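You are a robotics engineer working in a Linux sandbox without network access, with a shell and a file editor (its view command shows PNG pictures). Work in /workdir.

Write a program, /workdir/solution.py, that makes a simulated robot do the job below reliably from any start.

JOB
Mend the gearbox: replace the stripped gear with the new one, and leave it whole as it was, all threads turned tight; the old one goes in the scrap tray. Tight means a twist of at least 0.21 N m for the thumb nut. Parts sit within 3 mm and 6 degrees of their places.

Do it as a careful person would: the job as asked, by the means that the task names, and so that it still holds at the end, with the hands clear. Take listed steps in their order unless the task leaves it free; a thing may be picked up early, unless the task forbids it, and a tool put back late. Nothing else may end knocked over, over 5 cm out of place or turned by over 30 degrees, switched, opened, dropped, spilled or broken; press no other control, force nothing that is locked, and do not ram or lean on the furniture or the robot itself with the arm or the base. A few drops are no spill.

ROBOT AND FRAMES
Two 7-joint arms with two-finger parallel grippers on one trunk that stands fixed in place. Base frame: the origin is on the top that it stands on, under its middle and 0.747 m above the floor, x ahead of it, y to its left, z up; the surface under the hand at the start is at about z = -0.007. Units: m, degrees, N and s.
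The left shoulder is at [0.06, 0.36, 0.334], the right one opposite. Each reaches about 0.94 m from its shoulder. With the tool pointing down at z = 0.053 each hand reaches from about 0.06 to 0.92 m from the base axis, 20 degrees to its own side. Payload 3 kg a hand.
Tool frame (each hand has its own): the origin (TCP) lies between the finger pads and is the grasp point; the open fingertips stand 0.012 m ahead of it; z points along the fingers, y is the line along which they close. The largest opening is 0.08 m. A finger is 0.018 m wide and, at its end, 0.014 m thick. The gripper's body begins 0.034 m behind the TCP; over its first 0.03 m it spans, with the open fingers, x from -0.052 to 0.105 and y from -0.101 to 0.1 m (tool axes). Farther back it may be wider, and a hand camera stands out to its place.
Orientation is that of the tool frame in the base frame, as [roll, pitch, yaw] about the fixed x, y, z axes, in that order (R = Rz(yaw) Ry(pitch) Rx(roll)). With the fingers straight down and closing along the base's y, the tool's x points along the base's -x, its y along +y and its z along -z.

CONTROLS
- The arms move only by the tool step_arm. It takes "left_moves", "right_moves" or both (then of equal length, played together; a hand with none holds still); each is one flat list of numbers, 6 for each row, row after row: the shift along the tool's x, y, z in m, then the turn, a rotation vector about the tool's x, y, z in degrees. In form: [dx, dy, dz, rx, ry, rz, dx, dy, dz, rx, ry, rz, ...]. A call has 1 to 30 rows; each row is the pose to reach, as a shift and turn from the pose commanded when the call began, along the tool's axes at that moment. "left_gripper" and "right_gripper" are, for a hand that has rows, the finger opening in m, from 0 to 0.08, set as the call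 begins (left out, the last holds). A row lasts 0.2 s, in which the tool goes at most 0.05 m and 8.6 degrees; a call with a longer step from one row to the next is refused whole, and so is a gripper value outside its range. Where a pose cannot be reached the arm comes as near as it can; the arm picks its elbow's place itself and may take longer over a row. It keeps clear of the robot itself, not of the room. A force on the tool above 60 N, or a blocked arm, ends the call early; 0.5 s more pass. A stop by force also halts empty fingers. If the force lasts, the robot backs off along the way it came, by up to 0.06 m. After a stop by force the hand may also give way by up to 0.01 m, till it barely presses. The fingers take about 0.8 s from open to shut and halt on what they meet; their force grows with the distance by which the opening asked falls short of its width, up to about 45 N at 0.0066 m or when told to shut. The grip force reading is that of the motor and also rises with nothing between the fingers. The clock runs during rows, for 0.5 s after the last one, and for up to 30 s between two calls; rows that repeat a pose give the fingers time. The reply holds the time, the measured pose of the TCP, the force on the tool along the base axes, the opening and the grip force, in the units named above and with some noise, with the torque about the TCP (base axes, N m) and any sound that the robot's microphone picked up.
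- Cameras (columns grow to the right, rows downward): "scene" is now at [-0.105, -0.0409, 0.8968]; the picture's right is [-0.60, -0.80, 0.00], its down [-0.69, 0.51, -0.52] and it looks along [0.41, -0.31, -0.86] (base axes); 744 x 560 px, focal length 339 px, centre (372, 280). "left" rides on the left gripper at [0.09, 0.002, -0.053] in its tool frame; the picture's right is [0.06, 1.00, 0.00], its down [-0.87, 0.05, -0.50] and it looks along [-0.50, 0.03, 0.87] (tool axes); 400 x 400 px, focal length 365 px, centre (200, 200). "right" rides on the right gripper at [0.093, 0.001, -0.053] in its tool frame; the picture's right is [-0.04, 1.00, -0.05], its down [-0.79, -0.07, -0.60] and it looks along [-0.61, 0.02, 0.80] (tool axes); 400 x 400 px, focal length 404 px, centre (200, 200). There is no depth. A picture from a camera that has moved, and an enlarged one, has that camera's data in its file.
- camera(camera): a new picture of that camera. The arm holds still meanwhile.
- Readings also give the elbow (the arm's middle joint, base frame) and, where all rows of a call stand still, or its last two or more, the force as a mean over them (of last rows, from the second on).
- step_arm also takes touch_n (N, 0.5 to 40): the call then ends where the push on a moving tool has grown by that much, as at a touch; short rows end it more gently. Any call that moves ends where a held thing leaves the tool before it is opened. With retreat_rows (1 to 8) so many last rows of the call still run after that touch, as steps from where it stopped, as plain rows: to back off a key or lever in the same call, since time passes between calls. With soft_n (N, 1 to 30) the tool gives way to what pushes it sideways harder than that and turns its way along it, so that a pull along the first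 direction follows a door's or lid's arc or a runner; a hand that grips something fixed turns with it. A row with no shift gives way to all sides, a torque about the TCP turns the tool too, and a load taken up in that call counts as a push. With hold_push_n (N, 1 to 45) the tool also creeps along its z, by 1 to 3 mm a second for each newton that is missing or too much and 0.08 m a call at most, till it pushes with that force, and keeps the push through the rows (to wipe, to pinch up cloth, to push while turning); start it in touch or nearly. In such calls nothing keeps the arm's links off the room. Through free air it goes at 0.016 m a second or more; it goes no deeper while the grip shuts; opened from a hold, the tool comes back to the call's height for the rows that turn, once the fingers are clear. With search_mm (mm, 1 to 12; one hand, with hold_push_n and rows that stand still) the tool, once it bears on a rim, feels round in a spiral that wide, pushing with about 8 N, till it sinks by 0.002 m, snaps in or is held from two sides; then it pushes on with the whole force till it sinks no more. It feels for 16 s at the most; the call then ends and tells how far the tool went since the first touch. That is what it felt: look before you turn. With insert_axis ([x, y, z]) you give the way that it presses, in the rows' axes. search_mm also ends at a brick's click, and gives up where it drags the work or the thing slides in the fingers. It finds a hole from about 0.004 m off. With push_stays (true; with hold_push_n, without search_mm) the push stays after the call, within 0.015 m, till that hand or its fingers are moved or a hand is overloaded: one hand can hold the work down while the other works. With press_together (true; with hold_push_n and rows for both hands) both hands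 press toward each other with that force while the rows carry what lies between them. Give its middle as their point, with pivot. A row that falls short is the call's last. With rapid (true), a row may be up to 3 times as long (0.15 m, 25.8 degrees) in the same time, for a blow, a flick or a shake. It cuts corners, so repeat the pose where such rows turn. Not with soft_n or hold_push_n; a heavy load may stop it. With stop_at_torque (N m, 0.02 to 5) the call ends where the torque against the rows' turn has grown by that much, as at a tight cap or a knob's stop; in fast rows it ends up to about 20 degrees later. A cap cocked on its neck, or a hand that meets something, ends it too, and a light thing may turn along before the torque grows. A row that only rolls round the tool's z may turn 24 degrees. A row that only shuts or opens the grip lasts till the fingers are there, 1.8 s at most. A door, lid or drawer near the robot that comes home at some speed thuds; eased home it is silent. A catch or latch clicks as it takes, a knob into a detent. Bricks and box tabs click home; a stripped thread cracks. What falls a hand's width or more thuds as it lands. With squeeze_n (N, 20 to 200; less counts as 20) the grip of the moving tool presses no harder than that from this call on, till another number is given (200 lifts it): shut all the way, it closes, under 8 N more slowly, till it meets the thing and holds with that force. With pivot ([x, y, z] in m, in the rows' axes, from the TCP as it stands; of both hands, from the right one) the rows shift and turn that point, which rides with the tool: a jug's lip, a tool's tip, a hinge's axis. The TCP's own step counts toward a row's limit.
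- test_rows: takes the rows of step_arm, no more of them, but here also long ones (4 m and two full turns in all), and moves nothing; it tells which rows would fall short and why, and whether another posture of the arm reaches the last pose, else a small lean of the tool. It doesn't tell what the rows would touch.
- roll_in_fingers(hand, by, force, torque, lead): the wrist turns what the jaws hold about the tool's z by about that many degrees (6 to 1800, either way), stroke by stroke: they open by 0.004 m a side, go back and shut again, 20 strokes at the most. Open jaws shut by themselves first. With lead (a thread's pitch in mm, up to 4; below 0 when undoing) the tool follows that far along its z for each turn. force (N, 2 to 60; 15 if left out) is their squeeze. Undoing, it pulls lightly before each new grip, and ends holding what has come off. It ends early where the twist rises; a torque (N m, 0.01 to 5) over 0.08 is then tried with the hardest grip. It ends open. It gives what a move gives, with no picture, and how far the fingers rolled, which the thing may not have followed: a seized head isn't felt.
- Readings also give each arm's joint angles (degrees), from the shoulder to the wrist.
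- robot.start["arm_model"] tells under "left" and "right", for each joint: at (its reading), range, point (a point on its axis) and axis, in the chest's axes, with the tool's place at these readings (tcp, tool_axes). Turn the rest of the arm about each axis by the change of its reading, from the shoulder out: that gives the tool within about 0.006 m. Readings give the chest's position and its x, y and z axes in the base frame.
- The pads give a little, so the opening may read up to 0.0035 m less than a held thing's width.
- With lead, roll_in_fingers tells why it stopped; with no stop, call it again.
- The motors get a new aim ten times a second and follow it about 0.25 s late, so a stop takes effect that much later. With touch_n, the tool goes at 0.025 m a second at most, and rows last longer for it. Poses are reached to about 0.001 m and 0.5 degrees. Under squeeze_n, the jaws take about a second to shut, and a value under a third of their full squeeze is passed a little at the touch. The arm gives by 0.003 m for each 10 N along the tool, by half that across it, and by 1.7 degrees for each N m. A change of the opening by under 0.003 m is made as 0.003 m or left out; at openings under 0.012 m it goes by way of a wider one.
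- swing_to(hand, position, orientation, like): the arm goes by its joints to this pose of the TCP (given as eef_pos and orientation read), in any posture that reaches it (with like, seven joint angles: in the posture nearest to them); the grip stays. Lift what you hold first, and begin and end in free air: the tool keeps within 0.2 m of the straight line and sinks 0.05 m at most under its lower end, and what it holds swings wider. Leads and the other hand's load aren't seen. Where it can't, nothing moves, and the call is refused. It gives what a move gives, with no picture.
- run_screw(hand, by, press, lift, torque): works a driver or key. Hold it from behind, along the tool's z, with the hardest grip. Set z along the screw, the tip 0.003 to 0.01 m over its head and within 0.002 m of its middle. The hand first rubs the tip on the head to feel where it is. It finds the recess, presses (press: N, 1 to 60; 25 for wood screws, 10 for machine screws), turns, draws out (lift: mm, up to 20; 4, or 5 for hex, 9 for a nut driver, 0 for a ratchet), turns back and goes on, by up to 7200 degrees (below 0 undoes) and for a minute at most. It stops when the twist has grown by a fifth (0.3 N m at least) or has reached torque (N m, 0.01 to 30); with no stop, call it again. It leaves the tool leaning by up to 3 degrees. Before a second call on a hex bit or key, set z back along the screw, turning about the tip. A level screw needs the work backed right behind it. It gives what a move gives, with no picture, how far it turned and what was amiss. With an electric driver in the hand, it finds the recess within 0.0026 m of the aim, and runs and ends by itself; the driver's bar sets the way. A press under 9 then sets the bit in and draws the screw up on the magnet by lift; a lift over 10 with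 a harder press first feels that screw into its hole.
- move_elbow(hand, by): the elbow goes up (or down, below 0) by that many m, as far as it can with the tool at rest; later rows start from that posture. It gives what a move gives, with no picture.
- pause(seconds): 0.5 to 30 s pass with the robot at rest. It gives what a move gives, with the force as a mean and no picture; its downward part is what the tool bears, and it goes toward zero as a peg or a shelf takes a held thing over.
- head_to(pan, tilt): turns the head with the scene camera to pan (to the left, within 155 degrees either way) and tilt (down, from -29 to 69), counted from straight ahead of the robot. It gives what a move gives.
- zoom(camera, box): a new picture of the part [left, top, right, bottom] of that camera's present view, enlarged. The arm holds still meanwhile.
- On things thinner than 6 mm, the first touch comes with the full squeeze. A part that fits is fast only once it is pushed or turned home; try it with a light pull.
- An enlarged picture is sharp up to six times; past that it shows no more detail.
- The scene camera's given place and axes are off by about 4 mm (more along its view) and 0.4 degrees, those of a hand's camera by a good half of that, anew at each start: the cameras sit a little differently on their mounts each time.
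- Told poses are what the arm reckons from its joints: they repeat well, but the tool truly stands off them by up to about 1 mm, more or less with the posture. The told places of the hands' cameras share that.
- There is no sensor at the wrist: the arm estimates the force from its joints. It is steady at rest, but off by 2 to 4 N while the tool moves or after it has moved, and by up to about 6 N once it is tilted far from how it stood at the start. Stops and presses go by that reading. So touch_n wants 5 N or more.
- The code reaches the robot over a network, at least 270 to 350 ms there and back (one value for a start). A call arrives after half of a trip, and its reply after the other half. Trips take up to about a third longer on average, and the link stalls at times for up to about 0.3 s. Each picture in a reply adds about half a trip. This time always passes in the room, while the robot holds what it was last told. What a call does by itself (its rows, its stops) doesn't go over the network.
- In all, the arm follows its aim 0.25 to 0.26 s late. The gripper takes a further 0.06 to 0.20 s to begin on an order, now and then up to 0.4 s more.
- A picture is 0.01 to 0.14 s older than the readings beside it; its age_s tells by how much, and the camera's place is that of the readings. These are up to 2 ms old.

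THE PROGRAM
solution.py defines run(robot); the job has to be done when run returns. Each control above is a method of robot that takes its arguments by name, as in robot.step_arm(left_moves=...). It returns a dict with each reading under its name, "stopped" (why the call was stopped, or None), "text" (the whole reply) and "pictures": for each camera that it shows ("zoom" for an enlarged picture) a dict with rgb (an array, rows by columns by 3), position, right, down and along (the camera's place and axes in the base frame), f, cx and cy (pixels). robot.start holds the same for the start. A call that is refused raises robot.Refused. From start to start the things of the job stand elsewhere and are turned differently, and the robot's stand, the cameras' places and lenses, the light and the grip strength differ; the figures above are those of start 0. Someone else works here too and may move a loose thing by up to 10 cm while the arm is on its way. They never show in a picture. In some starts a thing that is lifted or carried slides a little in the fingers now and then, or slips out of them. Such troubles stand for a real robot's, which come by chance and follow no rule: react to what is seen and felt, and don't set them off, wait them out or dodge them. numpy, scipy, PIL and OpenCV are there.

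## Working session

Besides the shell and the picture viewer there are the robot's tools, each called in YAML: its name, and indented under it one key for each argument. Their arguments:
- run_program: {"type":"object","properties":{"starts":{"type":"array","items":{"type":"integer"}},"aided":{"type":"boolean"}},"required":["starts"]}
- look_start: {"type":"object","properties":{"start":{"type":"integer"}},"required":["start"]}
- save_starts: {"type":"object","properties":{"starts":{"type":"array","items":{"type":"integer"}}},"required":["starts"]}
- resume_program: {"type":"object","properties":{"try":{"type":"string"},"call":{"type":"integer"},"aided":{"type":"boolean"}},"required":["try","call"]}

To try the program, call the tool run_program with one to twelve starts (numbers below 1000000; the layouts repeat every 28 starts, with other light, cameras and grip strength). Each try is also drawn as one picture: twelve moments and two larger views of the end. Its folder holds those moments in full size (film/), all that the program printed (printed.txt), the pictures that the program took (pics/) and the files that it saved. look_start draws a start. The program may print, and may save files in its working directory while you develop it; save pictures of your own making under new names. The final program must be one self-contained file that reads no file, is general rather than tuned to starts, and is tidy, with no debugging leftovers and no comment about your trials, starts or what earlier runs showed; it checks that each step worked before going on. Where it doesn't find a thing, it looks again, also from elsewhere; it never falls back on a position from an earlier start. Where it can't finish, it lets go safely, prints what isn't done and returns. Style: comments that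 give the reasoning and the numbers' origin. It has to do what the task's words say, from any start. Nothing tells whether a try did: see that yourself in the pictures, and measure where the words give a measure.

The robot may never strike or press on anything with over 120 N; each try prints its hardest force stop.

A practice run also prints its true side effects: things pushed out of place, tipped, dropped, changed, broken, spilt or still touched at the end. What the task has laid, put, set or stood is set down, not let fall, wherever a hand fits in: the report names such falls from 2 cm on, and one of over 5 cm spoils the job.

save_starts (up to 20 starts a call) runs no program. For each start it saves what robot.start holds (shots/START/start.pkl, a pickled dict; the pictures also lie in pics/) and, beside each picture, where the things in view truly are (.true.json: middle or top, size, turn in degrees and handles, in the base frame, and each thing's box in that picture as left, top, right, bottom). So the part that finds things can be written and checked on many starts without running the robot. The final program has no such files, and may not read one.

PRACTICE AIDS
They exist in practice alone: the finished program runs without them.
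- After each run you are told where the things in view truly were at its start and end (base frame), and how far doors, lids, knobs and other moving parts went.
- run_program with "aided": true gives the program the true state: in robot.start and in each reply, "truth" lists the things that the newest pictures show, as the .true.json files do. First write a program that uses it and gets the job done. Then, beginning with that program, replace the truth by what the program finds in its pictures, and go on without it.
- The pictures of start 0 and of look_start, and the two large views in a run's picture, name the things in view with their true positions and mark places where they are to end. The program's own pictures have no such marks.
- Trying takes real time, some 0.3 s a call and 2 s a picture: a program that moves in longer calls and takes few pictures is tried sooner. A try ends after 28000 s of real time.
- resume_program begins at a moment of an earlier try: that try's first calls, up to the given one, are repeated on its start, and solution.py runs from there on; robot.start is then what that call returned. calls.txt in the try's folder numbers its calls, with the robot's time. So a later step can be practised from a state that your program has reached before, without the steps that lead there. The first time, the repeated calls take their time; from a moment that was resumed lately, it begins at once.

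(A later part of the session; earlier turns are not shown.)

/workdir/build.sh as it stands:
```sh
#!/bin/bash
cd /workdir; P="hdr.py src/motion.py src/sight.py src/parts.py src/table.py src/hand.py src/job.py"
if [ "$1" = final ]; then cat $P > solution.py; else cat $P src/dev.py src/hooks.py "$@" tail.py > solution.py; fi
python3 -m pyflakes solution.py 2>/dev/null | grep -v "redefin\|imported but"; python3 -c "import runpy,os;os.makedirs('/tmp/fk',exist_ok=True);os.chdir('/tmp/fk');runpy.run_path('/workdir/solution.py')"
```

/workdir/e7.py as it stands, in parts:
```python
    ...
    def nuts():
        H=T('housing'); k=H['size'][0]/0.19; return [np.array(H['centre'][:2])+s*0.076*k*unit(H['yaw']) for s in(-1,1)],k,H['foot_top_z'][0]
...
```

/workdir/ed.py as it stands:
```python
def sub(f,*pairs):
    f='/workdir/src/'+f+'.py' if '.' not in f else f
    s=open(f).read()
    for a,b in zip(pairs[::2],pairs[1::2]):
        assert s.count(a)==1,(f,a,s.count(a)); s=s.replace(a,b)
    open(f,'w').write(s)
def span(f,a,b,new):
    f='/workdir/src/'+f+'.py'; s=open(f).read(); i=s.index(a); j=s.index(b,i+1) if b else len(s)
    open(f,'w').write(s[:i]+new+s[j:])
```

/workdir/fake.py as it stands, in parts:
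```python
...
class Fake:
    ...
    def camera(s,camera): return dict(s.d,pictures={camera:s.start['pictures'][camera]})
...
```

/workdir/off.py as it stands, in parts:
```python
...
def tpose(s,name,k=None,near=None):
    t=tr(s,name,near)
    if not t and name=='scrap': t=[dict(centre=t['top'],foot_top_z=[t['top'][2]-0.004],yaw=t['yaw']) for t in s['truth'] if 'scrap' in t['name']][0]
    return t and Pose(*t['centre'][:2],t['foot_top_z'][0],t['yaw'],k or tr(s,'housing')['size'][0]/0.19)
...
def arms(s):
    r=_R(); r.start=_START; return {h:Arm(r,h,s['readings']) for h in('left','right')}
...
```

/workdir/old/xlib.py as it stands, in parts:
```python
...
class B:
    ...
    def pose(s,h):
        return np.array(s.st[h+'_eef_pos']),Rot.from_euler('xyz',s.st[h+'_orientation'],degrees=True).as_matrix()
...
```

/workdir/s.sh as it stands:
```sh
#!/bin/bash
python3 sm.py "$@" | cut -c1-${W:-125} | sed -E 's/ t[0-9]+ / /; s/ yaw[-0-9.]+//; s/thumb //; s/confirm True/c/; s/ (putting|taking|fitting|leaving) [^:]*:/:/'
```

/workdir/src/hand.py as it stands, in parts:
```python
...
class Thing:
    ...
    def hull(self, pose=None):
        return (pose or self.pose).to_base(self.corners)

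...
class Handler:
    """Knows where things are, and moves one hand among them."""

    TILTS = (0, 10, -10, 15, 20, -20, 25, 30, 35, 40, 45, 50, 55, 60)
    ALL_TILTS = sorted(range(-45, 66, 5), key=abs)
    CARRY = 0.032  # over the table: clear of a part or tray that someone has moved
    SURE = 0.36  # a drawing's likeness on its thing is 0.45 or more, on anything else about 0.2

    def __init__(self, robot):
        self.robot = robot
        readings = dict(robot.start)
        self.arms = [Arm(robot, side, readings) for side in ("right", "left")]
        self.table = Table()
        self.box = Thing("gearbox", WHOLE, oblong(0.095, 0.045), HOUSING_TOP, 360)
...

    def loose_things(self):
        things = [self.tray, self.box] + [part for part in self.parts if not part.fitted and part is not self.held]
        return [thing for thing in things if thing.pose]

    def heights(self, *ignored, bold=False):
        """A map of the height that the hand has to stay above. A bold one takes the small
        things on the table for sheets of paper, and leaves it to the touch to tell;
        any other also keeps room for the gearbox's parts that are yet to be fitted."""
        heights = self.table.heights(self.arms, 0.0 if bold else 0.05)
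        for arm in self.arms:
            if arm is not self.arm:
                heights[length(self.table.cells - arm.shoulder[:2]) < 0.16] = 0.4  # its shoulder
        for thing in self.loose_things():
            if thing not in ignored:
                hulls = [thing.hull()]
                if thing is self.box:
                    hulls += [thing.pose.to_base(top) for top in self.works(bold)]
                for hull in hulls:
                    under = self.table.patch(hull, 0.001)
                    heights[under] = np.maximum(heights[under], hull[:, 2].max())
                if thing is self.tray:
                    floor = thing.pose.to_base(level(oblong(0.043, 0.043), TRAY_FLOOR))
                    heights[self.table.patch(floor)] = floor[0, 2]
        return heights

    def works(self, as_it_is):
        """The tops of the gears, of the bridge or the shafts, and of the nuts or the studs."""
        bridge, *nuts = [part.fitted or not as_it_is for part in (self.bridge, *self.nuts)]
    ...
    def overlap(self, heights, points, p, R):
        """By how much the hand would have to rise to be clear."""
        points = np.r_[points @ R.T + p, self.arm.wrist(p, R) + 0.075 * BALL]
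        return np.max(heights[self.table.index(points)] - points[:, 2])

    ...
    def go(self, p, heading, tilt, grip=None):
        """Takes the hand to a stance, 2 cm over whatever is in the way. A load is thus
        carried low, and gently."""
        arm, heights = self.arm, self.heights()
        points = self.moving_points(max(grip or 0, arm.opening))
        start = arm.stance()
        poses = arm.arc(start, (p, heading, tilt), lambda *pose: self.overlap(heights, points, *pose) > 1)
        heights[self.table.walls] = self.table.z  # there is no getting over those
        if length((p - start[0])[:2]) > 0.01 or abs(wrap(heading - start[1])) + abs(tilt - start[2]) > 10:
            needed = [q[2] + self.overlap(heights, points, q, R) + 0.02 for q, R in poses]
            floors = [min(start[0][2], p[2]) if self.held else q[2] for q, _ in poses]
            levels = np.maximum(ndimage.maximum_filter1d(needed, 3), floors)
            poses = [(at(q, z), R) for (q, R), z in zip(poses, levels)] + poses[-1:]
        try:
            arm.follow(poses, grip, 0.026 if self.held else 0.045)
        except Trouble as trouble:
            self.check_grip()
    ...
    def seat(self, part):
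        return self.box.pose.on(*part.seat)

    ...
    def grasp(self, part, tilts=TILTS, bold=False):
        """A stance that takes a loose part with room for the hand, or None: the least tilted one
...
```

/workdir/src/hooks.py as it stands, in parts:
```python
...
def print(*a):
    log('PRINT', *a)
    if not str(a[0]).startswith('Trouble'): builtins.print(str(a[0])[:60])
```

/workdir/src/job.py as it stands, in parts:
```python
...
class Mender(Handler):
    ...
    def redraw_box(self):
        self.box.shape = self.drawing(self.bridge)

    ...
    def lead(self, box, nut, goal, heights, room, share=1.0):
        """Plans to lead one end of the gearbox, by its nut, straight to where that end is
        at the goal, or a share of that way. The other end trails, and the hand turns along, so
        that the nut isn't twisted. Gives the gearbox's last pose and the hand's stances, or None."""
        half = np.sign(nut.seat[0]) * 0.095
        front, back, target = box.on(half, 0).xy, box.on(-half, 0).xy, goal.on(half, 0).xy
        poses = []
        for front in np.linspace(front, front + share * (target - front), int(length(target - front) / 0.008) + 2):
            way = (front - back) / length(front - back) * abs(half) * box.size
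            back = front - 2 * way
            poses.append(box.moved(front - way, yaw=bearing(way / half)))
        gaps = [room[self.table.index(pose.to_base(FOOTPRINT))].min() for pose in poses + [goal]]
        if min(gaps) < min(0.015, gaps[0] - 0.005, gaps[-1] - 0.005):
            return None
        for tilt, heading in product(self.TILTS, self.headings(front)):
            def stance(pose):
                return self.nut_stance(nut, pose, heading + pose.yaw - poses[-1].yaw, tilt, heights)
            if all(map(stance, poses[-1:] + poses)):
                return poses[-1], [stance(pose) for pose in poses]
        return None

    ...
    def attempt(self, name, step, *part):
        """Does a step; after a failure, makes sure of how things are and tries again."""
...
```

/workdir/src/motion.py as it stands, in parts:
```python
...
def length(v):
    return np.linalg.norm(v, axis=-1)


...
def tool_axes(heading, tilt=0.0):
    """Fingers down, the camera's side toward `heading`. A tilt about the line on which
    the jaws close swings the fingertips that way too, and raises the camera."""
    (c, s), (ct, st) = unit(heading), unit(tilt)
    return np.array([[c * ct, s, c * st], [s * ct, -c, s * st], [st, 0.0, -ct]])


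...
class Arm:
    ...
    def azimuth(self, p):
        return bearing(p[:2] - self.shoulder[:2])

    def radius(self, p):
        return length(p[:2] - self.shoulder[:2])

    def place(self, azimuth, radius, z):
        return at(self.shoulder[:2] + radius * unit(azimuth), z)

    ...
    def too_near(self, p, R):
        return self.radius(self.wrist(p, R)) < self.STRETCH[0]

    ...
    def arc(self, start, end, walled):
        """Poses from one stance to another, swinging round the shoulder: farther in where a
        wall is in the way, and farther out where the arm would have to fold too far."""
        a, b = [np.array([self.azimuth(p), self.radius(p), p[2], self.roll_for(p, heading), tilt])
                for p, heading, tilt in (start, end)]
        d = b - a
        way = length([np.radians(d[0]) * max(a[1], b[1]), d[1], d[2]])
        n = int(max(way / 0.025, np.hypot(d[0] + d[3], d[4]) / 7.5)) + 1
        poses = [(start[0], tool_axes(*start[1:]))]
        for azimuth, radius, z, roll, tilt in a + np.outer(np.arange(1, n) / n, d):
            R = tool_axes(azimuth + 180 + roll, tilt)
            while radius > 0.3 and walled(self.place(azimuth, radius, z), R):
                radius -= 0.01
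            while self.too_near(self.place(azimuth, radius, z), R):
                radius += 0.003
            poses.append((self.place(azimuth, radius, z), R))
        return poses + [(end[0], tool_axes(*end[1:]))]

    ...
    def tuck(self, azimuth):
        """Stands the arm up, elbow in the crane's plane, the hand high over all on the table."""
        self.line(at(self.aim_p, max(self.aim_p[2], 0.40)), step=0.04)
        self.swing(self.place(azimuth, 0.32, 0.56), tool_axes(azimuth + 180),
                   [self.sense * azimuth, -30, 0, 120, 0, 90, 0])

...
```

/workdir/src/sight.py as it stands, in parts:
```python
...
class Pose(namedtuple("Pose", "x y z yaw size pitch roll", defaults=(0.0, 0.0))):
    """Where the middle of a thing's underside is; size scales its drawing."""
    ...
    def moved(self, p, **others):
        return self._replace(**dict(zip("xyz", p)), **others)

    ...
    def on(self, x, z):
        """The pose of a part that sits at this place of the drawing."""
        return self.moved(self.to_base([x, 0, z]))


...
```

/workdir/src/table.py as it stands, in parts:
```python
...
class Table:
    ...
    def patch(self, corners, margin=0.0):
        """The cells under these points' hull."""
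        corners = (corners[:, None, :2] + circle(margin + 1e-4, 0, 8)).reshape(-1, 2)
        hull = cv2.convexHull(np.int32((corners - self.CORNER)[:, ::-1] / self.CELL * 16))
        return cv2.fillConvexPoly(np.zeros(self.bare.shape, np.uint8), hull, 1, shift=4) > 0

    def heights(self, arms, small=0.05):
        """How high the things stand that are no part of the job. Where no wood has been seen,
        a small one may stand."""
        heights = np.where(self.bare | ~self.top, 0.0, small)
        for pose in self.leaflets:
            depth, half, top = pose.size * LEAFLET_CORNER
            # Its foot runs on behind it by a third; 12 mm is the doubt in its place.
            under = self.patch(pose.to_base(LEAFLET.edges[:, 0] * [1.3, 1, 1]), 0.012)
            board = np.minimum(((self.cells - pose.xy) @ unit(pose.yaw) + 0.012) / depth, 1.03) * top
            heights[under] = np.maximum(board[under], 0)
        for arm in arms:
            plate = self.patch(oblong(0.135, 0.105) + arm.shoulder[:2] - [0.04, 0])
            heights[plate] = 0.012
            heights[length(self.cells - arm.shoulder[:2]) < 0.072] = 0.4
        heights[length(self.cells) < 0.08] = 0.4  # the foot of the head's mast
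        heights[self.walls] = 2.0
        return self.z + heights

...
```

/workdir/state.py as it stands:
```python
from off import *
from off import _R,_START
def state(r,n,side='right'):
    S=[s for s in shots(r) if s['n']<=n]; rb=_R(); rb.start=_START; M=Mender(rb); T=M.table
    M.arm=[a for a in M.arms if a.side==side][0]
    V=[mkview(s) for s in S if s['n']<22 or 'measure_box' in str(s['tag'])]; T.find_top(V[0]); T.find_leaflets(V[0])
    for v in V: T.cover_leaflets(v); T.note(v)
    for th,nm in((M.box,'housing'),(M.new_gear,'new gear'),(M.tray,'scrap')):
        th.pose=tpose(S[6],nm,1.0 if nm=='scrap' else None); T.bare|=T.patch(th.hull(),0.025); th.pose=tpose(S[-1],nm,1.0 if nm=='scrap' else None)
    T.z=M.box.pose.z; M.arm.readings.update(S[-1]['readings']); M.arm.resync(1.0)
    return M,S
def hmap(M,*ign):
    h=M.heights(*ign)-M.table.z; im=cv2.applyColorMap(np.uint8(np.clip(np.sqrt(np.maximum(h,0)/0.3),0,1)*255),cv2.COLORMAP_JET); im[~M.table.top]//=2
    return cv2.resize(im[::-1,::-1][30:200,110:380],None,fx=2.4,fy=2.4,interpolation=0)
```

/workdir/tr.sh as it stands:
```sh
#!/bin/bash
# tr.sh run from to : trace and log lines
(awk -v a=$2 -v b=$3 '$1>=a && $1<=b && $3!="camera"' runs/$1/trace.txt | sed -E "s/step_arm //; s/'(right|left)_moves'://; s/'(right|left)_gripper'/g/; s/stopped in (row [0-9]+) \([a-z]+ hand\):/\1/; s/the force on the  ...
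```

```bash
cd /workdir && ./tr.sh 038_start113 994 1003 12 | cut -c1-250; echo; ./tr.sh 038_start118 896 903 10 | cut -c1-250; echo; awk '$1>=215 && $1<=450' runs/038_start112/log.txt | grep -v comes_up | cut -c1-150 | head -50
```

```text
994 1884.8 {(4,[.001,.0029,.0092,0,0,2.5]),g:0,'stop_at_torque':2.0} [.224,-.0436,.0922] [-179.7,-.1,-48.4] [-4.6,-.2,26.9] [-.18,-.16,.23] .0261 38.0 [44.8,1.1,17.4,163.9,-2,14.8,-67.5]
995 1886.0 {(1,[-.0011,-.0029,-.0087,0,0,0])} [.224,-.0436,.0922] [-179.8,0,-48.6] [-3,1.5,.6] [-.13,-.39,.21] .0261 37.8 [44.9,1.1,17.4,163.9,-1.6,14.9,-67.6]
996 1887.3 {(1,[0,0,0,0,0,0]),g:.038} [.224,-.0437,.0921] [-179.9,.1,-48.7] [-3,.8,.5] [.02,-.33,-.06] .0383 .1 [44.8,1.1,17.4,163.9,-1.2,14.9,-67.8]
996 t1887 twist 0.29 2.5 [23] T(thumb nut [0.222,-0.042,0.084] y-25.0 t0) 174
997 1889.1 {(4,[.0015,.0037,.012,0,0,2.5]),g:0,'stop_at_torque':2.0} [.224,-.0436,.0921] [-179.7,.1,-50.7] [-4.9,-.2,36.6] [-.19,-.31,.21] .0261 38.2 [44.6,1.1,17.6,163.9,-1.4,14.7,-65.7]
998 1890.1 {(1,[-.0016,-.0037,-.0119,0,0,0])} [.224,-.0436,.0921] [-179.9,-.1,-50.9] [-1.2,1.5,1] [.01,-.4,.16] .0261 37.9 [44.9,1.1,17.3,163.8,-1.8,15,-65.2]
999 1891.3 {(1,[0,0,0,0,0,0]),g:.038} [.2243,-.0436,.0917] [-179.9,-.1,-51.5] [-2.5,1.5,1.2] [-.07,-.35,-.12] .0383 .1 [44.9,1.3,17.3,163.7,-2,15,-64.5]
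999 t1891 twist 0.33 2.5 [30] T(thumb nut [0.222,-0.042,0.084] y-28.0 t0) 174
1000 1893.6 {(4,[.0016,.0037,.012,0,0,2.5]),g:0,'stop_at_torque':2.0} [.2239,-.0442,.0891] [-180,.2,-52.7] [0,1.7,-.8] [-.11,-.13,.04] .0264 37.8 [44.5,1.9,17.6,163.8,-1.6,14.3,-63.7] ['row 4 the force on the tool passed its limit at 60 N (the readin
1000 t1894 PRINT Trouble in putting the second nut on: the hand was stopped in row 4 (right hand): the force on the tool passed its limit at 60 N (the readings are from a
1001 1895.1 {(1,[0,0,0,0,0,0]),g:.036} [.2239,-.0441,.0891] [-180,.2,-52.7] [-.8,.8,-.7] [-.12,-.13,-.03] .0363 .1 [44.5,1.9,17.5,163.8,-1.7,14.3,-63.6]
1002 1896.5 {(3,[-.0001,-0,-.04,0,0,0])} [.2241,-.0438,.1295] [-179.9,.3,-52.7] [-2,1.1,1.6] [-.12,-.21,.03] .0363 .1 [45.8,-7.5,18.2,164.2,6.5,22.8,-69.4]

896 1655.6 {(1,[-.004,-.0004,-.012,0,0,0])} [.2356,.0599,.0845] [-179.9,.1,125.6] [.4,1.2,-2.1] [-.15,-.47,-.1] .0259 53.9 [36.1,2,22.7,165.1,-3.3,12.9,7.5]
897 1656.9 {(1,[0,0,0,0,0,0]),g:.038} [.2355,.06,.0846] [180,0,125.6] [-.7,1.2,-1.7] [-.01,-.04,.02] .0379 .1 [36.1,2,22.7,165.1,-3.3,13,7.6]
897 t1657 twist 0.42 2.5 [30] T(thumb nut [0.235,0.06,0.077] y-31.0 t0) -142
898 1658.9 {(4,[.004,.0004,.012,0,0,2.5]),g:0,'stop_at_torque':2.0} [.2363,.0594,.0846] [-180,.5,123.9] [-2.7,2.3,37.1] [.39,-.97,.18] .0259 54.1 [35.2,2.2,23.4,165.2,-4,12.3,6.4]
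899 1659.9 {(1,[-.004,-.0002,-.0121,0,0,0])} [.2359,.0599,.0846] [180,.2,123.4] [-2.5,2.2,1.2] [.09,-.71,.08] .0259 53.9 [35.3,2.1,23.4,165.2,-3.7,12.8,5.6]
900 1661.2 {(1,[0,0,0,0,0,0]),g:.038} [.2358,.0599,.0846] [-180,.1,123.3] [-.4,.9,-1.5] [-.11,-.02,.01] .0379 .1 [35.3,2.1,23.4,165.1,-3.5,13,5.4]
900 t1661 twist 0.17 2.5 [30] T(thumb nut [0.235,0.06,0.077] y-34.0 t0) -144
901 1663.6 {(4,[.004,.0002,.012,0,0,2.5]),g:0,'stop_at_torque':2.0} [.2363,.0592,.0847] [179.9,.5,121.3] [-2.5,1.8,4.7] [-.29,.65,.25] .0259 54.4 [34.5,2.2,24,165.2,-4.5,12.3,4.2] ['row 4 the force on the tool passed its limit at 62 N (the readings a
901 t1664 PRINT Trouble in putting the second nut on: the hand was stopped in row 4 (left hand): the force on the tool passed its limit at 62 N (the readings are from aft
902 1665.7 {(1,[0,0,0,0,0,0]),g:.036} [.2362,.0594,.0847] [179.9,.6,121.2] [-.7,1.7,-.3] [-.28,.03,.02] .036 .0 [34.4,2.1,24.1,165.3,-4.7,12.2,4.2]

225 t512 swing False 0 0.52 -75 285
226 t512 take_hold  see_hold 0.87 thumb nut err[-0.8 -0.0 2.8] yaw3.0 lean0/0
228 t514 follow_slide  see_hold [0,-0,0.6] thumb nut err[-0.8 -0.0 2.2] yaw3.0 lean0/0
229 t516 PRINT Trouble in taking the second nut off: the thumb nut slipped out of the fingers
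233 t522 refine True 0.68 gearbox err[-1.3 0.0 -0.5] yaw-0.3 lean0/0
235 t524 refine True 0.68 gearbox err[-1.1 0.0 -0.5] yaw-0.3 lean0/0
239 t532 height_on_seat sits None 0.21 thumb nut T(thumb nut [0.387,-0.446,0.007] y-174.0 t90)
241 t535 refine True 0.7 tray err[1.8 -1.9 -0.5] yaw-0.3 lean0/0
245 t544 refine True 0.8 thumb nut err[0.3 -0.5 -0.5] yaw0.8 lean0/0
249 t555 refine True 0.82 new gear err[-1.3 0.1 -0.5] yaw-0.5 lean0/0
251 t559 seek 0.3855 thumb nut err[-2.1 94.2 86.4] yaw8.8 lean90/90 [[0.35,90],[0.3,90],[0.28,90]]
256 t577 seek 0.248 thumb nut err[-10.4 97.5 82.8] yaw-3.3 lean38/90 [[0.23,90],[0.22,90],[0.22,90]]
256 t577 seek 0.2785 thumb nut err[-2.8 86.8 86.4] yaw7.3 lean90/90 [[0.27,90],[0.23,90],[0.21,0]]
256 t577 confirm False 0.05 thumb nut err[-2.1 94.2 86.4] yaw8.8 lean90/90 z85
258 t589 seek 0.2662 thumb nut err[39.3 100.4 41.4] yaw9.0 lean0/90 [[0.24,90],[0.21,38],[0.21,38]]
260 t600 seek 0.3732 thumb nut err[39.5 107.5 37.3] yaw8.4 lean90/90 [[0.27,90],[0.25,90],[0.23,38]]
265 t620 seek 0.3614 thumb nut err[46.1 98.7 1.4] yaw-9.8 lean90/90 [[0.28,90],[0.26,38],[0.24,90]]
265 t620 seek 0.2932 thumb nut err[11.7 93.3 86.4] yaw-8.9 lean90/90 [[0.29,38],[0.28,90],[0.26,90]]
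265 t620 confirm False 0.06 thumb nut err[39.5 107.5 37.3] yaw8.4 lean90/90 z36
269 t635 seek 0.3094 thumb nut err[-34.9 89.1 37.3] yaw9.1 lean90/90 [[0.27,38],[0.21,90],[0.2,38]]
271 t652 seek 0.258 thumb nut err[-3.8 86.8 82.8] yaw-3.5 lean38/90 [[0.22,38],[0.22,90],[0.21,38]]
273 t668 seek 0.2328 thumb nut err[3.7 -1.4 1.4] yaw-6.1 lean90/90 [[0.21,90],[0.2,0],[0.2,0]]
275 t685 seek 0.1686 thumb nut err[85.8 -59.7 -0.5] yaw-9.2 lean180/0 [[0.15,38],[0.15,90],[0.14,180]]
278 t700 seek 0.286 thumb nut err[31.9 -97.1 84.5] yaw-8.8 lean0/0 [[0.25,180],[0.24,90],[0.23,38]]
280 t715 seek 0.2415 thumb nut err[-252.8 -187.7 -0.5] yaw6.0 lean0/0 [[0.24,90],[0.22,180],[0.2,180]]
284 t736 seek 0.323 thumb nut err[-115.9 -113.2 -2.2] yaw-8.7 lean38/90 [[0.31,38],[0.31,90],[0.25,38]]
286 t747 seek 0.3436 thumb nut err[8.2 -124.3 5.3] yaw5.5 lean90/90 [[0.23,38],[0.22,38],[0.22,90]]
288 t762 seek 0.1905 thumb nut err[77.8 -101.8 5.3] yaw9.6 lean90/90 [[0.17,90],[0.13,38],[0.13,38]]
290 t779 seek 0.2799 thumb nut err[332.0 -67.5 1.4] yaw2.9 lean90/90 [[0.12,90],[0.12,90],[0.11,90]]
296 t804 seek 0.2672 thumb nut err[11.7 148.2 37.3] yaw7.8 lean90/90 [[0.22,0],[0.2,0],[0.19,180]]
296 t804 seek 0.2723 thumb nut err[5.9 96.0 82.8] yaw6.2 lean38/90 [[0.26,38],[0.26,90],[0.25,38]]
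296 t804 confirm False 0.1 thumb nut err[-8.2 119.3 59.5] yaw9.3 lean90/90 z58
303 t824 seek 0.2407 thumb nut err[6.2 -125.6 -2.2] yaw6.8 lean38/90 [[0.23,38],[0.21,38],[0.2,38]]
303 t824 seek 0.2117 thumb nut err[-6.0 -127.6 1.4] yaw6.9 lean90/90 [[0.19,0],[0.19,38],[0.19,90]]
303 t824 confirm False 0.11 thumb nut err[8.2 -124.3 5.3] yaw5.5 lean90/90 z4
308 t838 seek 0.2754 thumb nut err[-112.7 -115.6 -2.2] yaw14.7 lean38/90 [[0.22,38],[0.22,180],[0.22,90]]
308 t838 seek 0.2767 thumb nut err[-125.4 -119.0 -2.2] yaw3.8 lean38/90 [[0.23,90],[0.22,180],[0.21,90]]
308 t838 confirm False 0.14 thumb nut err[-115.9 -113.2 -2.2] yaw-8.7 lean38/90 z0
313 t854 seek 0.3452 thumb nut err[-11.7 87.8 86.4] yaw-1.2 lean90/90 [[0.3,90],[0.24,180],[0.23,38]]
313 t854 seek 0.3134 thumb nut err[-31.4 87.9 37.3] yaw8.8 lean90/90 [[0.25,38],[0.22,38],[0.19,90]]
313 t854 confirm False 0.28 thumb nut err[-34.9 89.1 37.3] yaw9.1 lean90/90 z36
317 t868 seek 0.252 thumb nut err[-302.4 22.9 1.4] yaw-13.2 lean90/90 [[0.23,90],[0.21,90],[0.21,38]]
317 t868 confirm False 0.17 thumb nut err[-322.3 9.9 1.4] yaw5.0 lean90/90 z0
324 t884 seek 0.2231 thumb nut err[-24.9 139.7 37.3] yaw7.4 lean90/90 [[0.2,38],[0.19,90],[0.17,90]]
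324 t884 seek 0.2718 thumb nut err[-32.9 155.1 37.3] yaw10.5 lean90/90 [[0.21,0],[0.21,90],[0.21,180]]
324 t884 confirm False 0.13 thumb nut err[-16.5 151.4 59.5] yaw9.0 lean90/90 z58
324 t884 PRINT Trouble in taking the second nut off: the thumb nut is nowhere to be seen
328 t897 refine True 0.68 gearbox err[-1.3 -0.1 -0.5] yaw-0.3 lean0/0
330 t899 refine True 0.68 gearbox err[-1.3 -0.2 -0.5] yaw-0.3 lean0/0
334 t907 height_on_seat sits None 0.2 thumb nut T(thumb nut [0.387,-0.446,0.007] y-174.0 t90)
```

```bash
cd /workdir && cat e12.py tail.py; grep measure_box runs/038_start102/log.txt | cut -c1-200; awk '$1>=354 && $1<=425' runs/038_start102/log.txt | cut -c1-130 | head -40
```

```text
def run(robot):
    robot.start=dict(robot.start,pictures={h:robot.camera(camera=h)['pictures'][h] for h in('left','right')})
    M=Mender(robot); arm=M.arms[0]; p=arm.p.copy()
    def show(tag): 
        robot.camera(camera='right'); log(tag,arm.p,arm.reading('ft_force'),arm.reading('ft_torque')[2],TS('thumb nut',arm.p),TS('housing'))
    show('start'); arm.jaws(0); show('grip')
    arm.line(at(arm.aim_p,arm.p[2]+.003),step=.002); show('pull')
    arm.line(at(arm.aim_p,arm.aim_p[2]+.003),step=.002); show('pull')
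    arm.spin(20); show('spin')
    arm.spin(40); show('spin')
_run0=run
def run(robot):
    import traceback
    try: _run0(Spy(robot))
    except Exception:
        log(traceback.format_exc()); builtins.print('CRASH')
41 t114 measure_box gearbox err[-0.1 0.2 -1.7] yaw-0.3 lean0/0 0.9548 [0.181,0.086,0.09] [0.0019,0.0004,-0.0022,0.0352,-0.1442,0.1015] [0,0]
79 t204 measure_box gearbox err[-0.0 -0.1 -0.3] yaw0.3 lean0/0 0.9545 [0.181,0.086,0.09] [0.0029,0.0001,-0.0031,-0.0302,-0.2051,0.104] [0,0]
402 t913 measure_box gearbox err[-0.5 0.7 -0.5] yaw-0.4 lean0/0 0.9534 [0.181,0.086,0.09] [0.0026,0.0003,-0.003,0.0414,-0.1566,0.0823] [0.0086,0.0072]
354 t816 seek 0.7297 bridge err[0.0 0.1 -0.3] yaw0.1 lean0/0 [[0.09,0],[0.06,0],[0.04,0]]
354 t816 confirm True 0.8 bridge err[-0.4 0.3 0.1] yaw0.1 lean4/0 z-1
354 t816 PRINT Trouble in fitting the bridge: there is no room to take the bridge
359 t825 refine True 0.61 gearbox err[-0.6 0.7 -0.3] yaw-0.5 lean0/0
361 t831 refine True 0.77 tray err[-3.6 2.1 -0.3] yaw0.4 lean0/0
364 t840 refine True 0.58 thumb nut err[-0.5 0.1 -0.3] yaw0.2 lean0/0
366 t844 refine True 0.57 thumb nut err[-0.2 0.3 -0.3] yaw0.1 lean0/0
369 t851 refine True 0.75 stripped gear err[0.2 0.9 0.5] yaw-0.5 lean0/0
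374 t864 refine True 0.9 bridge err[-0.5 0.4 0.1] yaw0.1 lean4/0
374 t864 PRINT Trouble in fitting the bridge: there is no room to take the bridge
378 t870 refine True 0.62 gearbox err[-0.4 0.8 -0.3] yaw-0.5 lean0/0
402 t913 measure_box gearbox err[-0.5 0.7 -0.5] yaw-0.4 lean0/0 0.9534 [0.181,0.086,0.09] [0.0026,0.0003,-0.003,0.0414,-0.1566,0.0
406 t928 refine True 0.63 gearbox err[-0.4 0.9 -0.5] yaw-0.4 lean0/0
408 t934 refine True 0.7 tray err[-3.6 1.7 -0.5] yaw0.4 lean0/0
411 t943 refine True 0.59 thumb nut err[-0.6 0.1 -0.3] yaw-0.0 lean0/0
413 t947 refine True 0.6 thumb nut err[-0.1 0.6 -0.3] yaw-0.1 lean0/0
416 t954 refine True 0.75 stripped gear err[0.1 0.9 0.5] yaw-0.5 lean0/0
421 t967 refine True 0.89 bridge err[-0.4 0.3 0.1] yaw0.2 lean4/0
421 t967 PRINT Trouble in fitting the bridge: there is no room to take the bridge
425 t973 refine True 0.62 gearbox err[-0.7 0.9 -0.5] yaw-0.4 lean0/0
```

```bash
cd /workdir && PYTHONPATH=/workdir python3 - <<'E'
from ed import *
sub('table', '''        heights[length(self.cells) < 0.08] = 0.4  # the foot of the head's mast
''', '''        heights[length(self.cells) < 0.055] = 0.4  # the foot of the head's mast
''')
sub('hand', '''        """A map of the height that the hand has to stay above. A bold one takes the small
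        things on the table for sheets of paper, and leaves it to the touch to tell;
        any other also keeps room for the gearbox's parts that are yet to be fitted."""
        heights = self.table.heights(self.arms, 0.0 if bold else 0.05)
        for arm in self.arms:
            if arm is not self.arm:
                heights[length(self.table.cells - arm.shoulder[:2]) < 0.16] = 0.4  # its shoulder
''', '''        """A map of the height that the hand has to stay above. A bold one leaves the small
        things on the table to the touch, and the robot's body to the arm's own care;
        any other also keeps room for the gearbox's parts that are yet to be fitted."""
        heights, cells = self.table.heights(self.arms, 0.0 if bold else 0.05), self.table.cells
        if not bold:
            body = (length(cells) < 0.08) | (length(cells - self.other_arm().shoulder[:2]) < 0.16)
            heights[body] = np.maximum(heights[body], 0.4)
''', '''    def loose_things(self):
''', '''    def other_arm(self):
        return self.arms[self.arm is self.arms[0]]

    def loose_things(self):
''')
E
./build.sh; cat > t30.py <<'E'
from state import *
M,S=state('038_start102',354)
M.new_gear.fitted=True; M.bridge.fitted=False; M.bridge.pose=tpose(S[-1],'bridge'); b=M.bridge.pose
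for M.arm in M.arms: print(M.arm.side,M.grasp(M.bridge),M.grasp(M.bridge,bold=True))
nut=M.nuts[0]; nut.fitted=False; M.bridge.fitted=True
H=M.heights(bold=True)
for x in np.arange(0.56,-0.05,-0.04):
    row=''
    for y in np.arange(0.6,-0.8,-0.04):
        nut.pose=b.moved(np.array([x,y]))
        if H[M.table.patch(nut.hull())].max()>M.table.z: row+=' #'; continue
        k=0
        for i,M.arm in enumerate(M.arms): k+=(M.grasp(nut,bold=True) is not None)<<i
        row+=' '+'0RL.'[k]
    print('%5.2f'%x,row)
E
python3 t30.py
```

```text
right None (array([0.121 , 0.15  , 0.0127]), 57.0, -5)
left None (array([0.134, 0.17 , 0.015]), 57.0, 40)
 0.56  # # # # # # 0 . . . . . . # # # # # # # # # # # # 0 R R R R R R R R R
 0.52  # # # # # # . . . . . . . # # # # # # # # # # # # 0 R R R R R R R R R
 0.48  # # # # # # . . . . . . . . . . # # # # # # # # # 0 R R R R R R R R R
 0.44  L L L L L . . . . . . . . . . . . . . . . . . . R # # R R R R R R R R
 0.40  L L L L L . . . . . . . . . . . . . . . . . . . # # # # R R R R R R R
 0.36  L L L L . . . . . . . . . . # . . . . . . . . . # # # # R R R R R R R
 0.32  L L L L . . . . . . . . . # # # # . . . . . . . . # # # R R R R R R R
 0.28  L L L L . . . . . . . . . # # # # # . . . . . . . . . R R R R R R R R
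 0.24  L L L L . . . . . . . . . . # # # # # . . . . . . . . R R R R R R R R
 0.20  L L L L L . . . . . . . . . . . # # . . . . . . . . R R R R R R R R R
 0.16  L L L # # # # # # # . . . . . . L . . . . # # # # # # # R R R R R R R
 0.12  L L L # # # # # # # . . . . . . . . . . . # # # # # # # R R R R R R R
 0.08  L L L # # # # # # # . . . . . 0 0 L . . . # # # # # # # R R R R R R 0
 0.04  L L L # # # # # # # L R R 0 # # # 0 L L R # # # # # # # R R R R 0 0 #
-0.00  L L L # # # # # # # 0 R R 0 # # # 0 L L 0 # # # # # # # 0 0 0 0 # # #
-0.04  L L L # # # # # # # R 0 0 # # # # # 0 L L # # # # # # # 0 0 0 # # # #
```

```bash
cd /workdir && cat > t31.py <<'E'
from state import *
import zlib,base64
M,S=state('038_start102',354)
T=M.table
nuts=[t for t in S[-1]['truth'] if t['name']=='thumb nut']; print([t['centre'] for t in nuts])
d=dict(bare=np.packbits(T.bare),top=np.packbits(T.top),walls=np.packbits(T.walls),leaf=[tuple(p) for p in T.leaflets],z=T.z,box=tuple(M.box.pose),tray=tuple(M.tray.pose),bridge=tuple(tpose(S[-1],'bridge')),old=tuple(tpose(S[-1],'stripped')),home=tuple(tpose(S[6],'housing')))
open('e13.py','w').write('''
import zlib,base64
def run(robot):
    d=pickle.loads(zlib.decompress(base64.b64decode(%r)))
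    robot.start=dict(robot.start,pictures={h:robot.camera(camera=h)['pictures'][h] for h in('left','right')})
    M=Mender(robot); T=M.table
    for k in('bare','top','walls'): setattr(T,k,np.unpackbits(d[k])[:T.bare.size].reshape(T.bare.shape)>0)
    T.leaflets=[Pose(*p) for p in d['leaf']]; T.z=d['z']; M.leeway={}
    M.box.pose=Pose(*d['box']); M.tray.pose=Pose(*d['tray']); M.bridge.pose=Pose(*d['bridge']); M.old_gear.pose=Pose(*d['old']); M.home=Pose(*d['home'])
    M.arm.mount[:]=[0.0029,0.0001,-0.0031,-0.0302,-0.2051,0.104]
    for p in M.parts: p.fitted=p is M.new_gear
    M.new_gear.pose=M.seat(M.new_gear); M.redraw_box(); M.strokes=9
    for n,xy in zip(M.nuts,([0.385,0.13],[0.371,-0.095])): n.pose=M.box.pose.moved(np.array(xy))
    for step in (('bridge',M.put_on,M.bridge),('nut',M.put_nut_on,M.nuts[0]),('nut',M.put_nut_on,M.nuts[1]),('fin',M.finish)):
        if not M.attempt(*step): print('failed'); break
    M.arm.tuck(15)
'''%base64.b64encode(zlib.compress(pickle.dumps(d))).decode())
E
python3 t31.py && ./build.sh e13.py
```

```text
[[0.385, 0.13, 0.005], [0.371, -0.095, 0.005]]
```

resume_program:
  try: "038_start102"
  call: 354
  aided: true

```text
start 102: the program ran to its end; ended at 1178 s after 150 calls; force stops 0; side effects: none; picture: runs/039_start102/film.png
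truly, at the start (base frame, m): gearbox housing middle [0.115, -0.175, 0.042], turned -111.0 degrees; step gear middle [0.12, -0.161, 0.047], turned -111.0 degrees; new gear middle [0.401, -0.213, 0.008], turned -18.0 degrees; gear bridge middle [0.115, -0.175, 0.069], turned -111.0 degrees; thumb nut middle [0.141, -0.108, 0.083], turned 37.0 degrees; thumb nut middle [0.089, -0.243, 0.084], turned 34.0 degrees; stripped gear middle [0.108, -0.194, 0.052], turned -111.0 degrees; scrap tray top [0.374, -0.423, 0.001], turned 156.0 degrees; gearbox leaflet middle [0.582, -0.156, 0.128], turned -98.0 degrees; scrap tray middle [0.374, -0.423, 0.011], turned 156.0 degrees
truly, at the end (base frame, m): gearbox housing middle [0.273, -0.013, 0.042], turned -125.0 degrees; step gear middle [0.281, -0.001, 0.047], turned -126.0 degrees; new gear middle [0.261, -0.029, 0.052], turned 82.0 degrees; gear bridge middle [0.121, 0.15, 0.003], turned -123.0 degrees; thumb nut middle [0.385, 0.13, 0.005], turned 34.0 degrees; thumb nut middle [0.371, -0.095, 0.005], turned 3.0 degrees; stripped gear middle [0.384, -0.424, 0.011], turned 132.0 degrees; scrap tray top [0.374, -0.423, 0.001], turned 156.0 degrees
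truly, parts that move: motor pinion turns from 0 (shut) to 360 (open) degrees: 0 at the start, 0 to 0 on the way, 0 at the end
failed
```

```bash
cd /workdir && grep "PRINT" runs/039_start102/log.txt | cut -c1-150; grep "out of reach" runs/039_start102/trace.txt | cut -d' ' -f1,5,6,11- | sed 's/right hand out of reach, approached as far as the arm can//' | cut -c1-230 | head; sed -n 3,14p runs/039_start102/trace.txt | cut -c1-200
```

```text
7 t832 PRINT Trouble in bridge: the right arm fell short of its place
31 t892 PRINT Trouble in bridge: the right arm fell short of its place
56 t957 PRINT Trouble in bridge: the right arm fell short of its place
101 t1062 PRINT Trouble in bridge: the right arm fell short of its place
125 t1118 PRINT Trouble in bridge: the right arm fell short of its place
148 t1174 PRINT Trouble in bridge: the right arm fell short of its place
148 t1174 PRINT failed
6 [0.1208,0.1505,0.3474] [-180.0,5.0,57.1] [89.0,-3.8,-6.4,119.8,1.9,68.5,-155.2] [': row 16 (row 16: the arm would meet the other arm; short by 0.01 m and 0.0 degrees)']
7 [0.1208,0.1505,0.3476] [-180.0,5.0,57.1] [89.1,-3.8,-6.4,119.8,1.9,68.5,-155.1] [': row 1 (row 1: the arm would meet the other arm; short by 0.012 m and 0.0 degrees)']
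30 [0.1207,0.1505,0.3456] [179.9,-4.9,-123.0] [72.9,-3.9,9.4,120.1,3.1,68.1,24.0] [': row 21 (row 21: the arm would meet the other arm; short by 0.007 m and 0.0 degrees)']
31 [0.1207,0.1505,0.3453] [179.9,-4.9,-123.0] [72.9,-3.9,9.4,120.2,3.1,68.1,24.0] [': row 1 (row 1: the arm would meet the other arm; short by 0.012 m and 0.0 degrees)']
55 [0.1213,0.1497,0.3658] [-179.8,20.0,57.2] [67.4,4.3,13.1,106.0,7.0,88.2,-158.0] [': row 19 (row 19: the arm would meet the other arm; short by 0.012 m and 0.0 degrees)']
56 [0.1212,0.1497,0.3659] [-179.8,20.0,57.2] [67.4,4.3,13.1,106.0,7.0,88.2,-158.0] [': row 1 (row 1: the arm would meet the other arm; short by 0.012 m and 0.0 degrees)']
100 [0.1208,0.1498,0.365] [180.0,-20.3,-122.8] [71.6,4.5,8.8,105.8,7.2,88.6,22.0] [': row 19 (row 19: the arm would meet the other arm; short by 0.004 m and 0.0 degrees)']
101 [0.1208,0.1498,0.3653] [-180.0,-20.2,-122.9] [71.7,4.4,8.8,105.8,7.2,88.5,22.0] [': row 1 (row 1: the arm would meet the other arm; short by 0.012 m and 0.0 degrees)']
124 [0.1209,0.1502,0.382] [179.8,-35.2,-122.5] [67.0,14.4,12.4,91.3,10.3,107.3,22.6] [': row 19 (row 19: the arm would meet the other arm; short by 0.007 m and 0.0 degrees)']
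125 [0.1209,0.1503,0.3824] [179.8,-35.2,-122.5] [67.0,14.3,12.4,91.3,10.3,107.3,22.6] [': row 1 (row 1: the arm would meet the other arm; short by 0.012 m and 0.0 degrees)']
3 819.2 step_arm {'right_moves':(2,[0.0038,-0.0001,-0.0052,-0.1844,-0.2,0.2623]),'right_gripper':0.08} [0.2057,0.1552,0.1472] [180.0,-35.2,172.9] [1.1,0.2,-1.0] [0.03,-0.06,-0.19] 0.08 0.0 [76.8,20.9,
4 819.2 camera {'camera':'right'}        []
5 827.2 step_arm {'right_moves':(30,[0.1889,-0.0087,-0.1705,60.3896,-5.7296,-151.4958]),'right_gripper':0.031} [0.1484,0.1537,0.395] [-179.9,-8.7,-24.1] [1.7,1.5,-0.3] [-0.06,-0.1,-0.19] 0.0314 0.0 [8
6 831.2 step_arm {'right_moves':(30,[-0.056,0.0144,0.215,2.3946,-11.0378,-81.4816])} [0.1208,0.1505,0.3474] [-180.0,5.0,57.1] [1.8,-0.3,0.5] [-0.08,-0.16,-0.09] 0.0314 0.0 [89.0,-3.8,-6.4,119.8,1.9,68
7 832.3 step_arm {'right_moves':(10,[0.0102,0.0,0.1161,-0.0,0.0,0.0])} [0.1208,0.1505,0.3476] [-180.0,5.0,57.1] [1.7,-0.3,0.5] [-0.07,-0.18,-0.08] 0.0314 0.1 [89.1,-3.8,-6.4,119.8,1.9,68.5,-155.1] ['r
8 838.8 step_arm {'right_moves':(28,[-0.0588,0.2006,0.1476,7.7924,0.0923,178.4742]),'right_gripper':0.08} [0.2508,-0.0187,0.2057] [-179.9,0.0,-121.5] [2.1,0.8,0.5] [-0.02,-0.13,0.12] 0.08 0.0 [62.4,-1
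9 838.8 camera {'camera':'right'}        []
10 844.7 step_arm {'right_moves':(22,[0.2662,-0.3116,0.0342,-0.0405,0.037,84.8235]),'right_gripper':0.08} [0.3764,-0.4084,0.1724] [180.0,0.1,153.6] [0.7,0.8,0.3] [-0.06,-0.13,-0.17] 0.08 0.0 [12.5,-24
11 845.9 swing_to {'hand':'right','position':[0.377,-0.408,0.172],'like':[8.376,-23.704,-20.856,169.498,-15.06,33.603,28.116],'orientation':[-180.0,0.05,153.627]} [0.3765,-0.4082,0.1722] [-179.9,0.1,1
12 847.5 swing_to {'hand':'right','position':[0.377,-0.408,0.172],'like':[-8.327,-22.45,-0.341,169.874,-0.307,32.518,17.976],'orientation':[-180.0,0.05,153.627]} [0.377,-0.4083,0.1719] [-179.9,0.1,153
13 847.5 camera {'camera':'right'}        []
14 855.1 step_arm {'right_moves':(30,[0.1584,0.4592,0.0643,-0.0355,0.0376,-72.1314]),'right_gripper':0.08} [0.4392,0.0733,0.1077] [179.9,-0.2,-134.5] [2.4,-1.3,0.9] [0.05,-0.12,0.07] 0.08 0.1 [28.0,26
```

```bash
cd /workdir && PYTHONPATH=/workdir python3 - <<'E'
from ed import *
sub('table', '''        heights[self.walls] = 2.0
''', '')
sub('hand', '''        if not bold:
            body = (length(cells) < 0.08) | (length(cells - self.other_arm().shoulder[:2]) < 0.16)
            heights[body] = np.maximum(heights[body], 0.4)
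''', '', '''    def other_arm(self):
        return self.arms[self.arm is self.arms[0]]

''', '', '''floor[0, 2]
        return heights
''', '''floor[0, 2]
        other = next(arm for arm in self.arms if arm is not self.arm)
        by_body = (length(cells) < 0.08) | (length(cells - other.shoulder[:2]) < 0.16)
        return heights + self.WALL * (self.table.walls | by_body & (not bold))
''', '''        poses = arm.arc(start, (p, heading, tilt), lambda *pose: self.overlap(heights, points, *pose) > 1)
        heights[self.table.walls] = self.table.z  # there is no getting over those
''', '''        poses = arm.arc(start, (p, heading, tilt), lambda *pose: self.overlap(heights, points, *pose) > self.WALL / 2)
        heights[heights > self.WALL / 2] -= self.WALL
''', '''    SURE = 0.36''', '''    WALL = 2.0  # in the map of heights: there is no getting over it
    SURE = 0.36''')
sub('motion', '''        """Poses from one stance to another, swinging round the shoulder: farther in where a
        wall is in the way, and farther out where the arm would have to fold too far."""
''', '''        """Poses from one stance to another, swinging round the shoulder: nearer the middle of
        the arm's reach where a wall is in the way, and farther out where it would fold too far."""
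''', '''            R = tool_axes(azimuth + 180 + roll, tilt)
            while radius > 0.3 and walled(self.place(azimuth, radius, z), R):
                radius -= 0.01
            while self.too_near(self.place(azimuth, radius, z), R):
                radius += 0.003
            poses.append((self.place(azimuth, radius, z), R))
''', '''            p, R, middle = self.place(azimuth, radius, z), tool_axes(azimuth + 180 + roll, tilt), self.place(0, 0.4, z)
            while length(middle - p) > 0.01 and walled(p, R):
                p += 0.01 * (middle - p) / length(middle - p)
            while self.too_near(p, R):
                p = self.place(self.azimuth(p), self.radius(p) + 0.003, z)
            poses.append((p, R))
''')
E
grep -n "table.heights\|\.walls" src/*.py; ./build.sh e13.py
```

```text
src/hand.py:105:        heights, cells = self.table.heights(self.arms, 0.0 if bold else 0.05), self.table.cells
src/hand.py:119:        return heights + self.WALL * (self.table.walls | by_body & (not bold))
src/hand.py:285:        low = self.table.top & (self.table.heights(self.arms) < self.table.z + 0.1)
src/table.py:37:        self.walls = ~self.top
src/table.py:110:        self.walls = (away > np.where(x > 0.65, 0, 0.2)) | (x + abs(y) < 0.05)
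```

resume_program:
  try: "038_start102"
  call: 354
  aided: true

```text
start 102: the program ran to its end; ended at 1972 s after 684 calls; force stops 0; side effects: none; picture: runs/040_start102/film.png
truly, at the start (base frame, m): gearbox housing middle [0.115, -0.175, 0.042], turned -111.0 degrees; step gear middle [0.12, -0.161, 0.047], turned -111.0 degrees; new gear middle [0.401, -0.213, 0.008], turned -18.0 degrees; gear bridge middle [0.115, -0.175, 0.069], turned -111.0 degrees; thumb nut middle [0.141, -0.108, 0.083], turned 37.0 degrees; thumb nut middle [0.089, -0.243, 0.084], turned 34.0 degrees; stripped gear middle [0.108, -0.194, 0.052], turned -111.0 degrees; scrap tray top [0.374, -0.423, 0.001], turned 156.0 degrees; gearbox leaflet middle [0.582, -0.156, 0.128], turned -98.0 degrees; scrap tray middle [0.374, -0.423, 0.011], turned 156.0 degrees
truly, at the end (base frame, m): gearbox housing middle [0.113, -0.171, 0.042], turned -114.0 degrees; step gear middle [0.119, -0.158, 0.047], turned -115.0 degrees; new gear middle [0.105, -0.189, 0.052], turned 93.0 degrees; gear bridge middle [0.113, -0.171, 0.069], turned -114.0 degrees; thumb nut middle [0.142, -0.105, 0.082], turned 59.0 degrees; thumb nut middle [0.083, -0.237, 0.082], turned 85.0 degrees; stripped gear middle [0.384, -0.424, 0.011], turned 132.0 degrees; scrap tray top [0.374, -0.423, 0.001], turned 156.0 degrees
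truly, parts that move: motor pinion turns from 0 (shut) to 360 (open) degrees: 0 at the start, 0 to 0 on the way, 0 at the end
```

```bash
cd /workdir && grep "PRINT\|walk\|draw_tight" runs/040_start102/log.txt | cut -c1-150; grep "out of reach" runs/040_start102/trace.txt | cut -d' ' -f1,5,6,11- | sed 's/right hand out of reach, approached as far as the arm can//' | cut -c1-230 | head -5; ./s.sh 040 2; grep -c "out of reach" runs/038*/trace.txt | tr '\n' ' '; for d in runs/038*; do grep " finish " $d/log.txt | cut -c1-200; done
```

```text
117 t1035 draw_tight False 9
147 t1081 draw_tight False 9
156 t1092 draw_tight False 9
222 t1192 draw_tight False 9
236 t1212 draw_tight False 9
249 t1230 draw_tight False 9
274 t1267 draw_tight True 30
340 t1394 draw_tight False 30
370 t1441 draw_tight False 30
387 t1466 draw_tight False 30
404 t1492 draw_tight False 30
430 t1531 draw_tight False 30
474 t1599 draw_tight False 30
522 t1672 draw_tight True 30
563 t1747 draw_tight True 30
577 t1771 walk 0.0011
668 t1943 walk 0.0078
678 t1961 draw_tight True 23
== 040_start102 f0 w0 p0 (9)S 1 (5)S 2 S 1 (13)S -4 .S 6 .S 5 .S 19 23 26 42 41 |30| .S 2 (5)S -5 ..S 0 ..S -1 (4)S -9 (8)S 1
runs/038_start101/trace.txt:0 runs/038_start102/trace.txt:0 runs/038_start112/trace.txt:0 runs/038_start113/trace.txt:0 runs/038_start114/trace.txt:0 runs/038_start115/trace.txt:0 runs/038_start116/trace.txt:0 runs/038_start117/trace.txt:0 runs/038_start118/trace.txt:0 runs/038_start119/trace.txt:0 runs/038_start120/trace.txt:0 runs/038_start121/trace.txt:0 927 t1737 finish T(thumb nut [0.119,-0.111,0.082] y67.0 t0) T(thumb nut [0.22,-0.217,0.082] y130.0 t0) T(housing [0.17,-0.164,0.041] y-47.0 t0)
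964 t2254 finish T(thumb nut [0.304,-0.19,0.086] y105.0 t0) T(thumb nut [0.317,-0.35,0.086] y-72.0 t0) T(housing [0.31,-0.27,0.042] y-85.0 t0)
1309 t2462 finish T(thumb nut [0.304,-0.202,0.084] y101.0 t0) T(thumb nut [0.162,-0.239,0.084] y-23.0 t0) T(housing [0.233,-0.22,0.044] y-165.0 t0)
671 t1331 finish T(thumb nut [0.214,0.154,0.093] y136.0 t0) T(thumb nut [0.345,0.246,0.093] y-137.0 t0) T(housing [0.279,0.2,0.049] y35.0 t0)
798 t1591 finish T(thumb nut [0.163,0.091,0.089] y122.0 t0) T(thumb nut [0.169,-0.064,0.089] y143.0 t0) T(housing [0.166,0.013,0.046] y-88.0 t0)
815 t1639 finish T(thumb nut [0.349,0.229,0.083] y107.0 t0) T(thumb nut [0.228,0.144,0.083] y-66.0 t0) T(housing [0.288,0.187,0.042] y-145.0 t0)
700 t1383 finish T(thumb nut [0.381,-0.284,0.085] y18.0 t0) T(thumb nut [0.37,-0.441,0.085] y-51.0 t0) T(housing [0.375,-0.362,0.041] y-94.0 t0)
1032 t1887 finish T(thumb nut [0.19,0.267,0.077] y26.0 t0) T(thumb nut [0.239,0.128,0.077] y37.0 t0) T(housing [0.215,0.198,0.036] y-71.0 t0)
685 t1278 finish T(thumb nut [0.335,-0.328,0.085] y4.0 t0) T(thumb nut [0.195,-0.385,0.085] y37.0 t0) T(housing [0.265,-0.356,0.044] y-158.0 t0)
811 t1545 finish T(thumb nut [0.31,-0.253,0.084] y159.0 t0) T(thumb nut [0.327,-0.403,0.084] y-153.0 t0) T(housing [0.318,-0.328,0.043] y-84.0 t0)
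660 t1213 finish T(thumb nut [0.467,-0.263,0.083] y93.0 t0) T(thumb nut [0.43,-0.413,0.083] y25.0 t0) T(housing [0.449,-0.338,0.041] y-104.0 t0)
```

```bash
cd /workdir && PYTHONPATH=/workdir python3 - <<'E'
from ed import *
sub('job', '''goal.on(half, 0).xy
        poses = []
''', '''goal.on(half, 0).xy
        if length(target - front) < 0.002:  # no lead ends nearer than that
            return None
        poses = []
''')
E
./build.sh; rm -rf old/src_038; cp -r src old/src_041; rm -rf runs/00* runs/01*/shots.pkl runs/01*/pics runs/02*/pics
```

```text
(no output)
```

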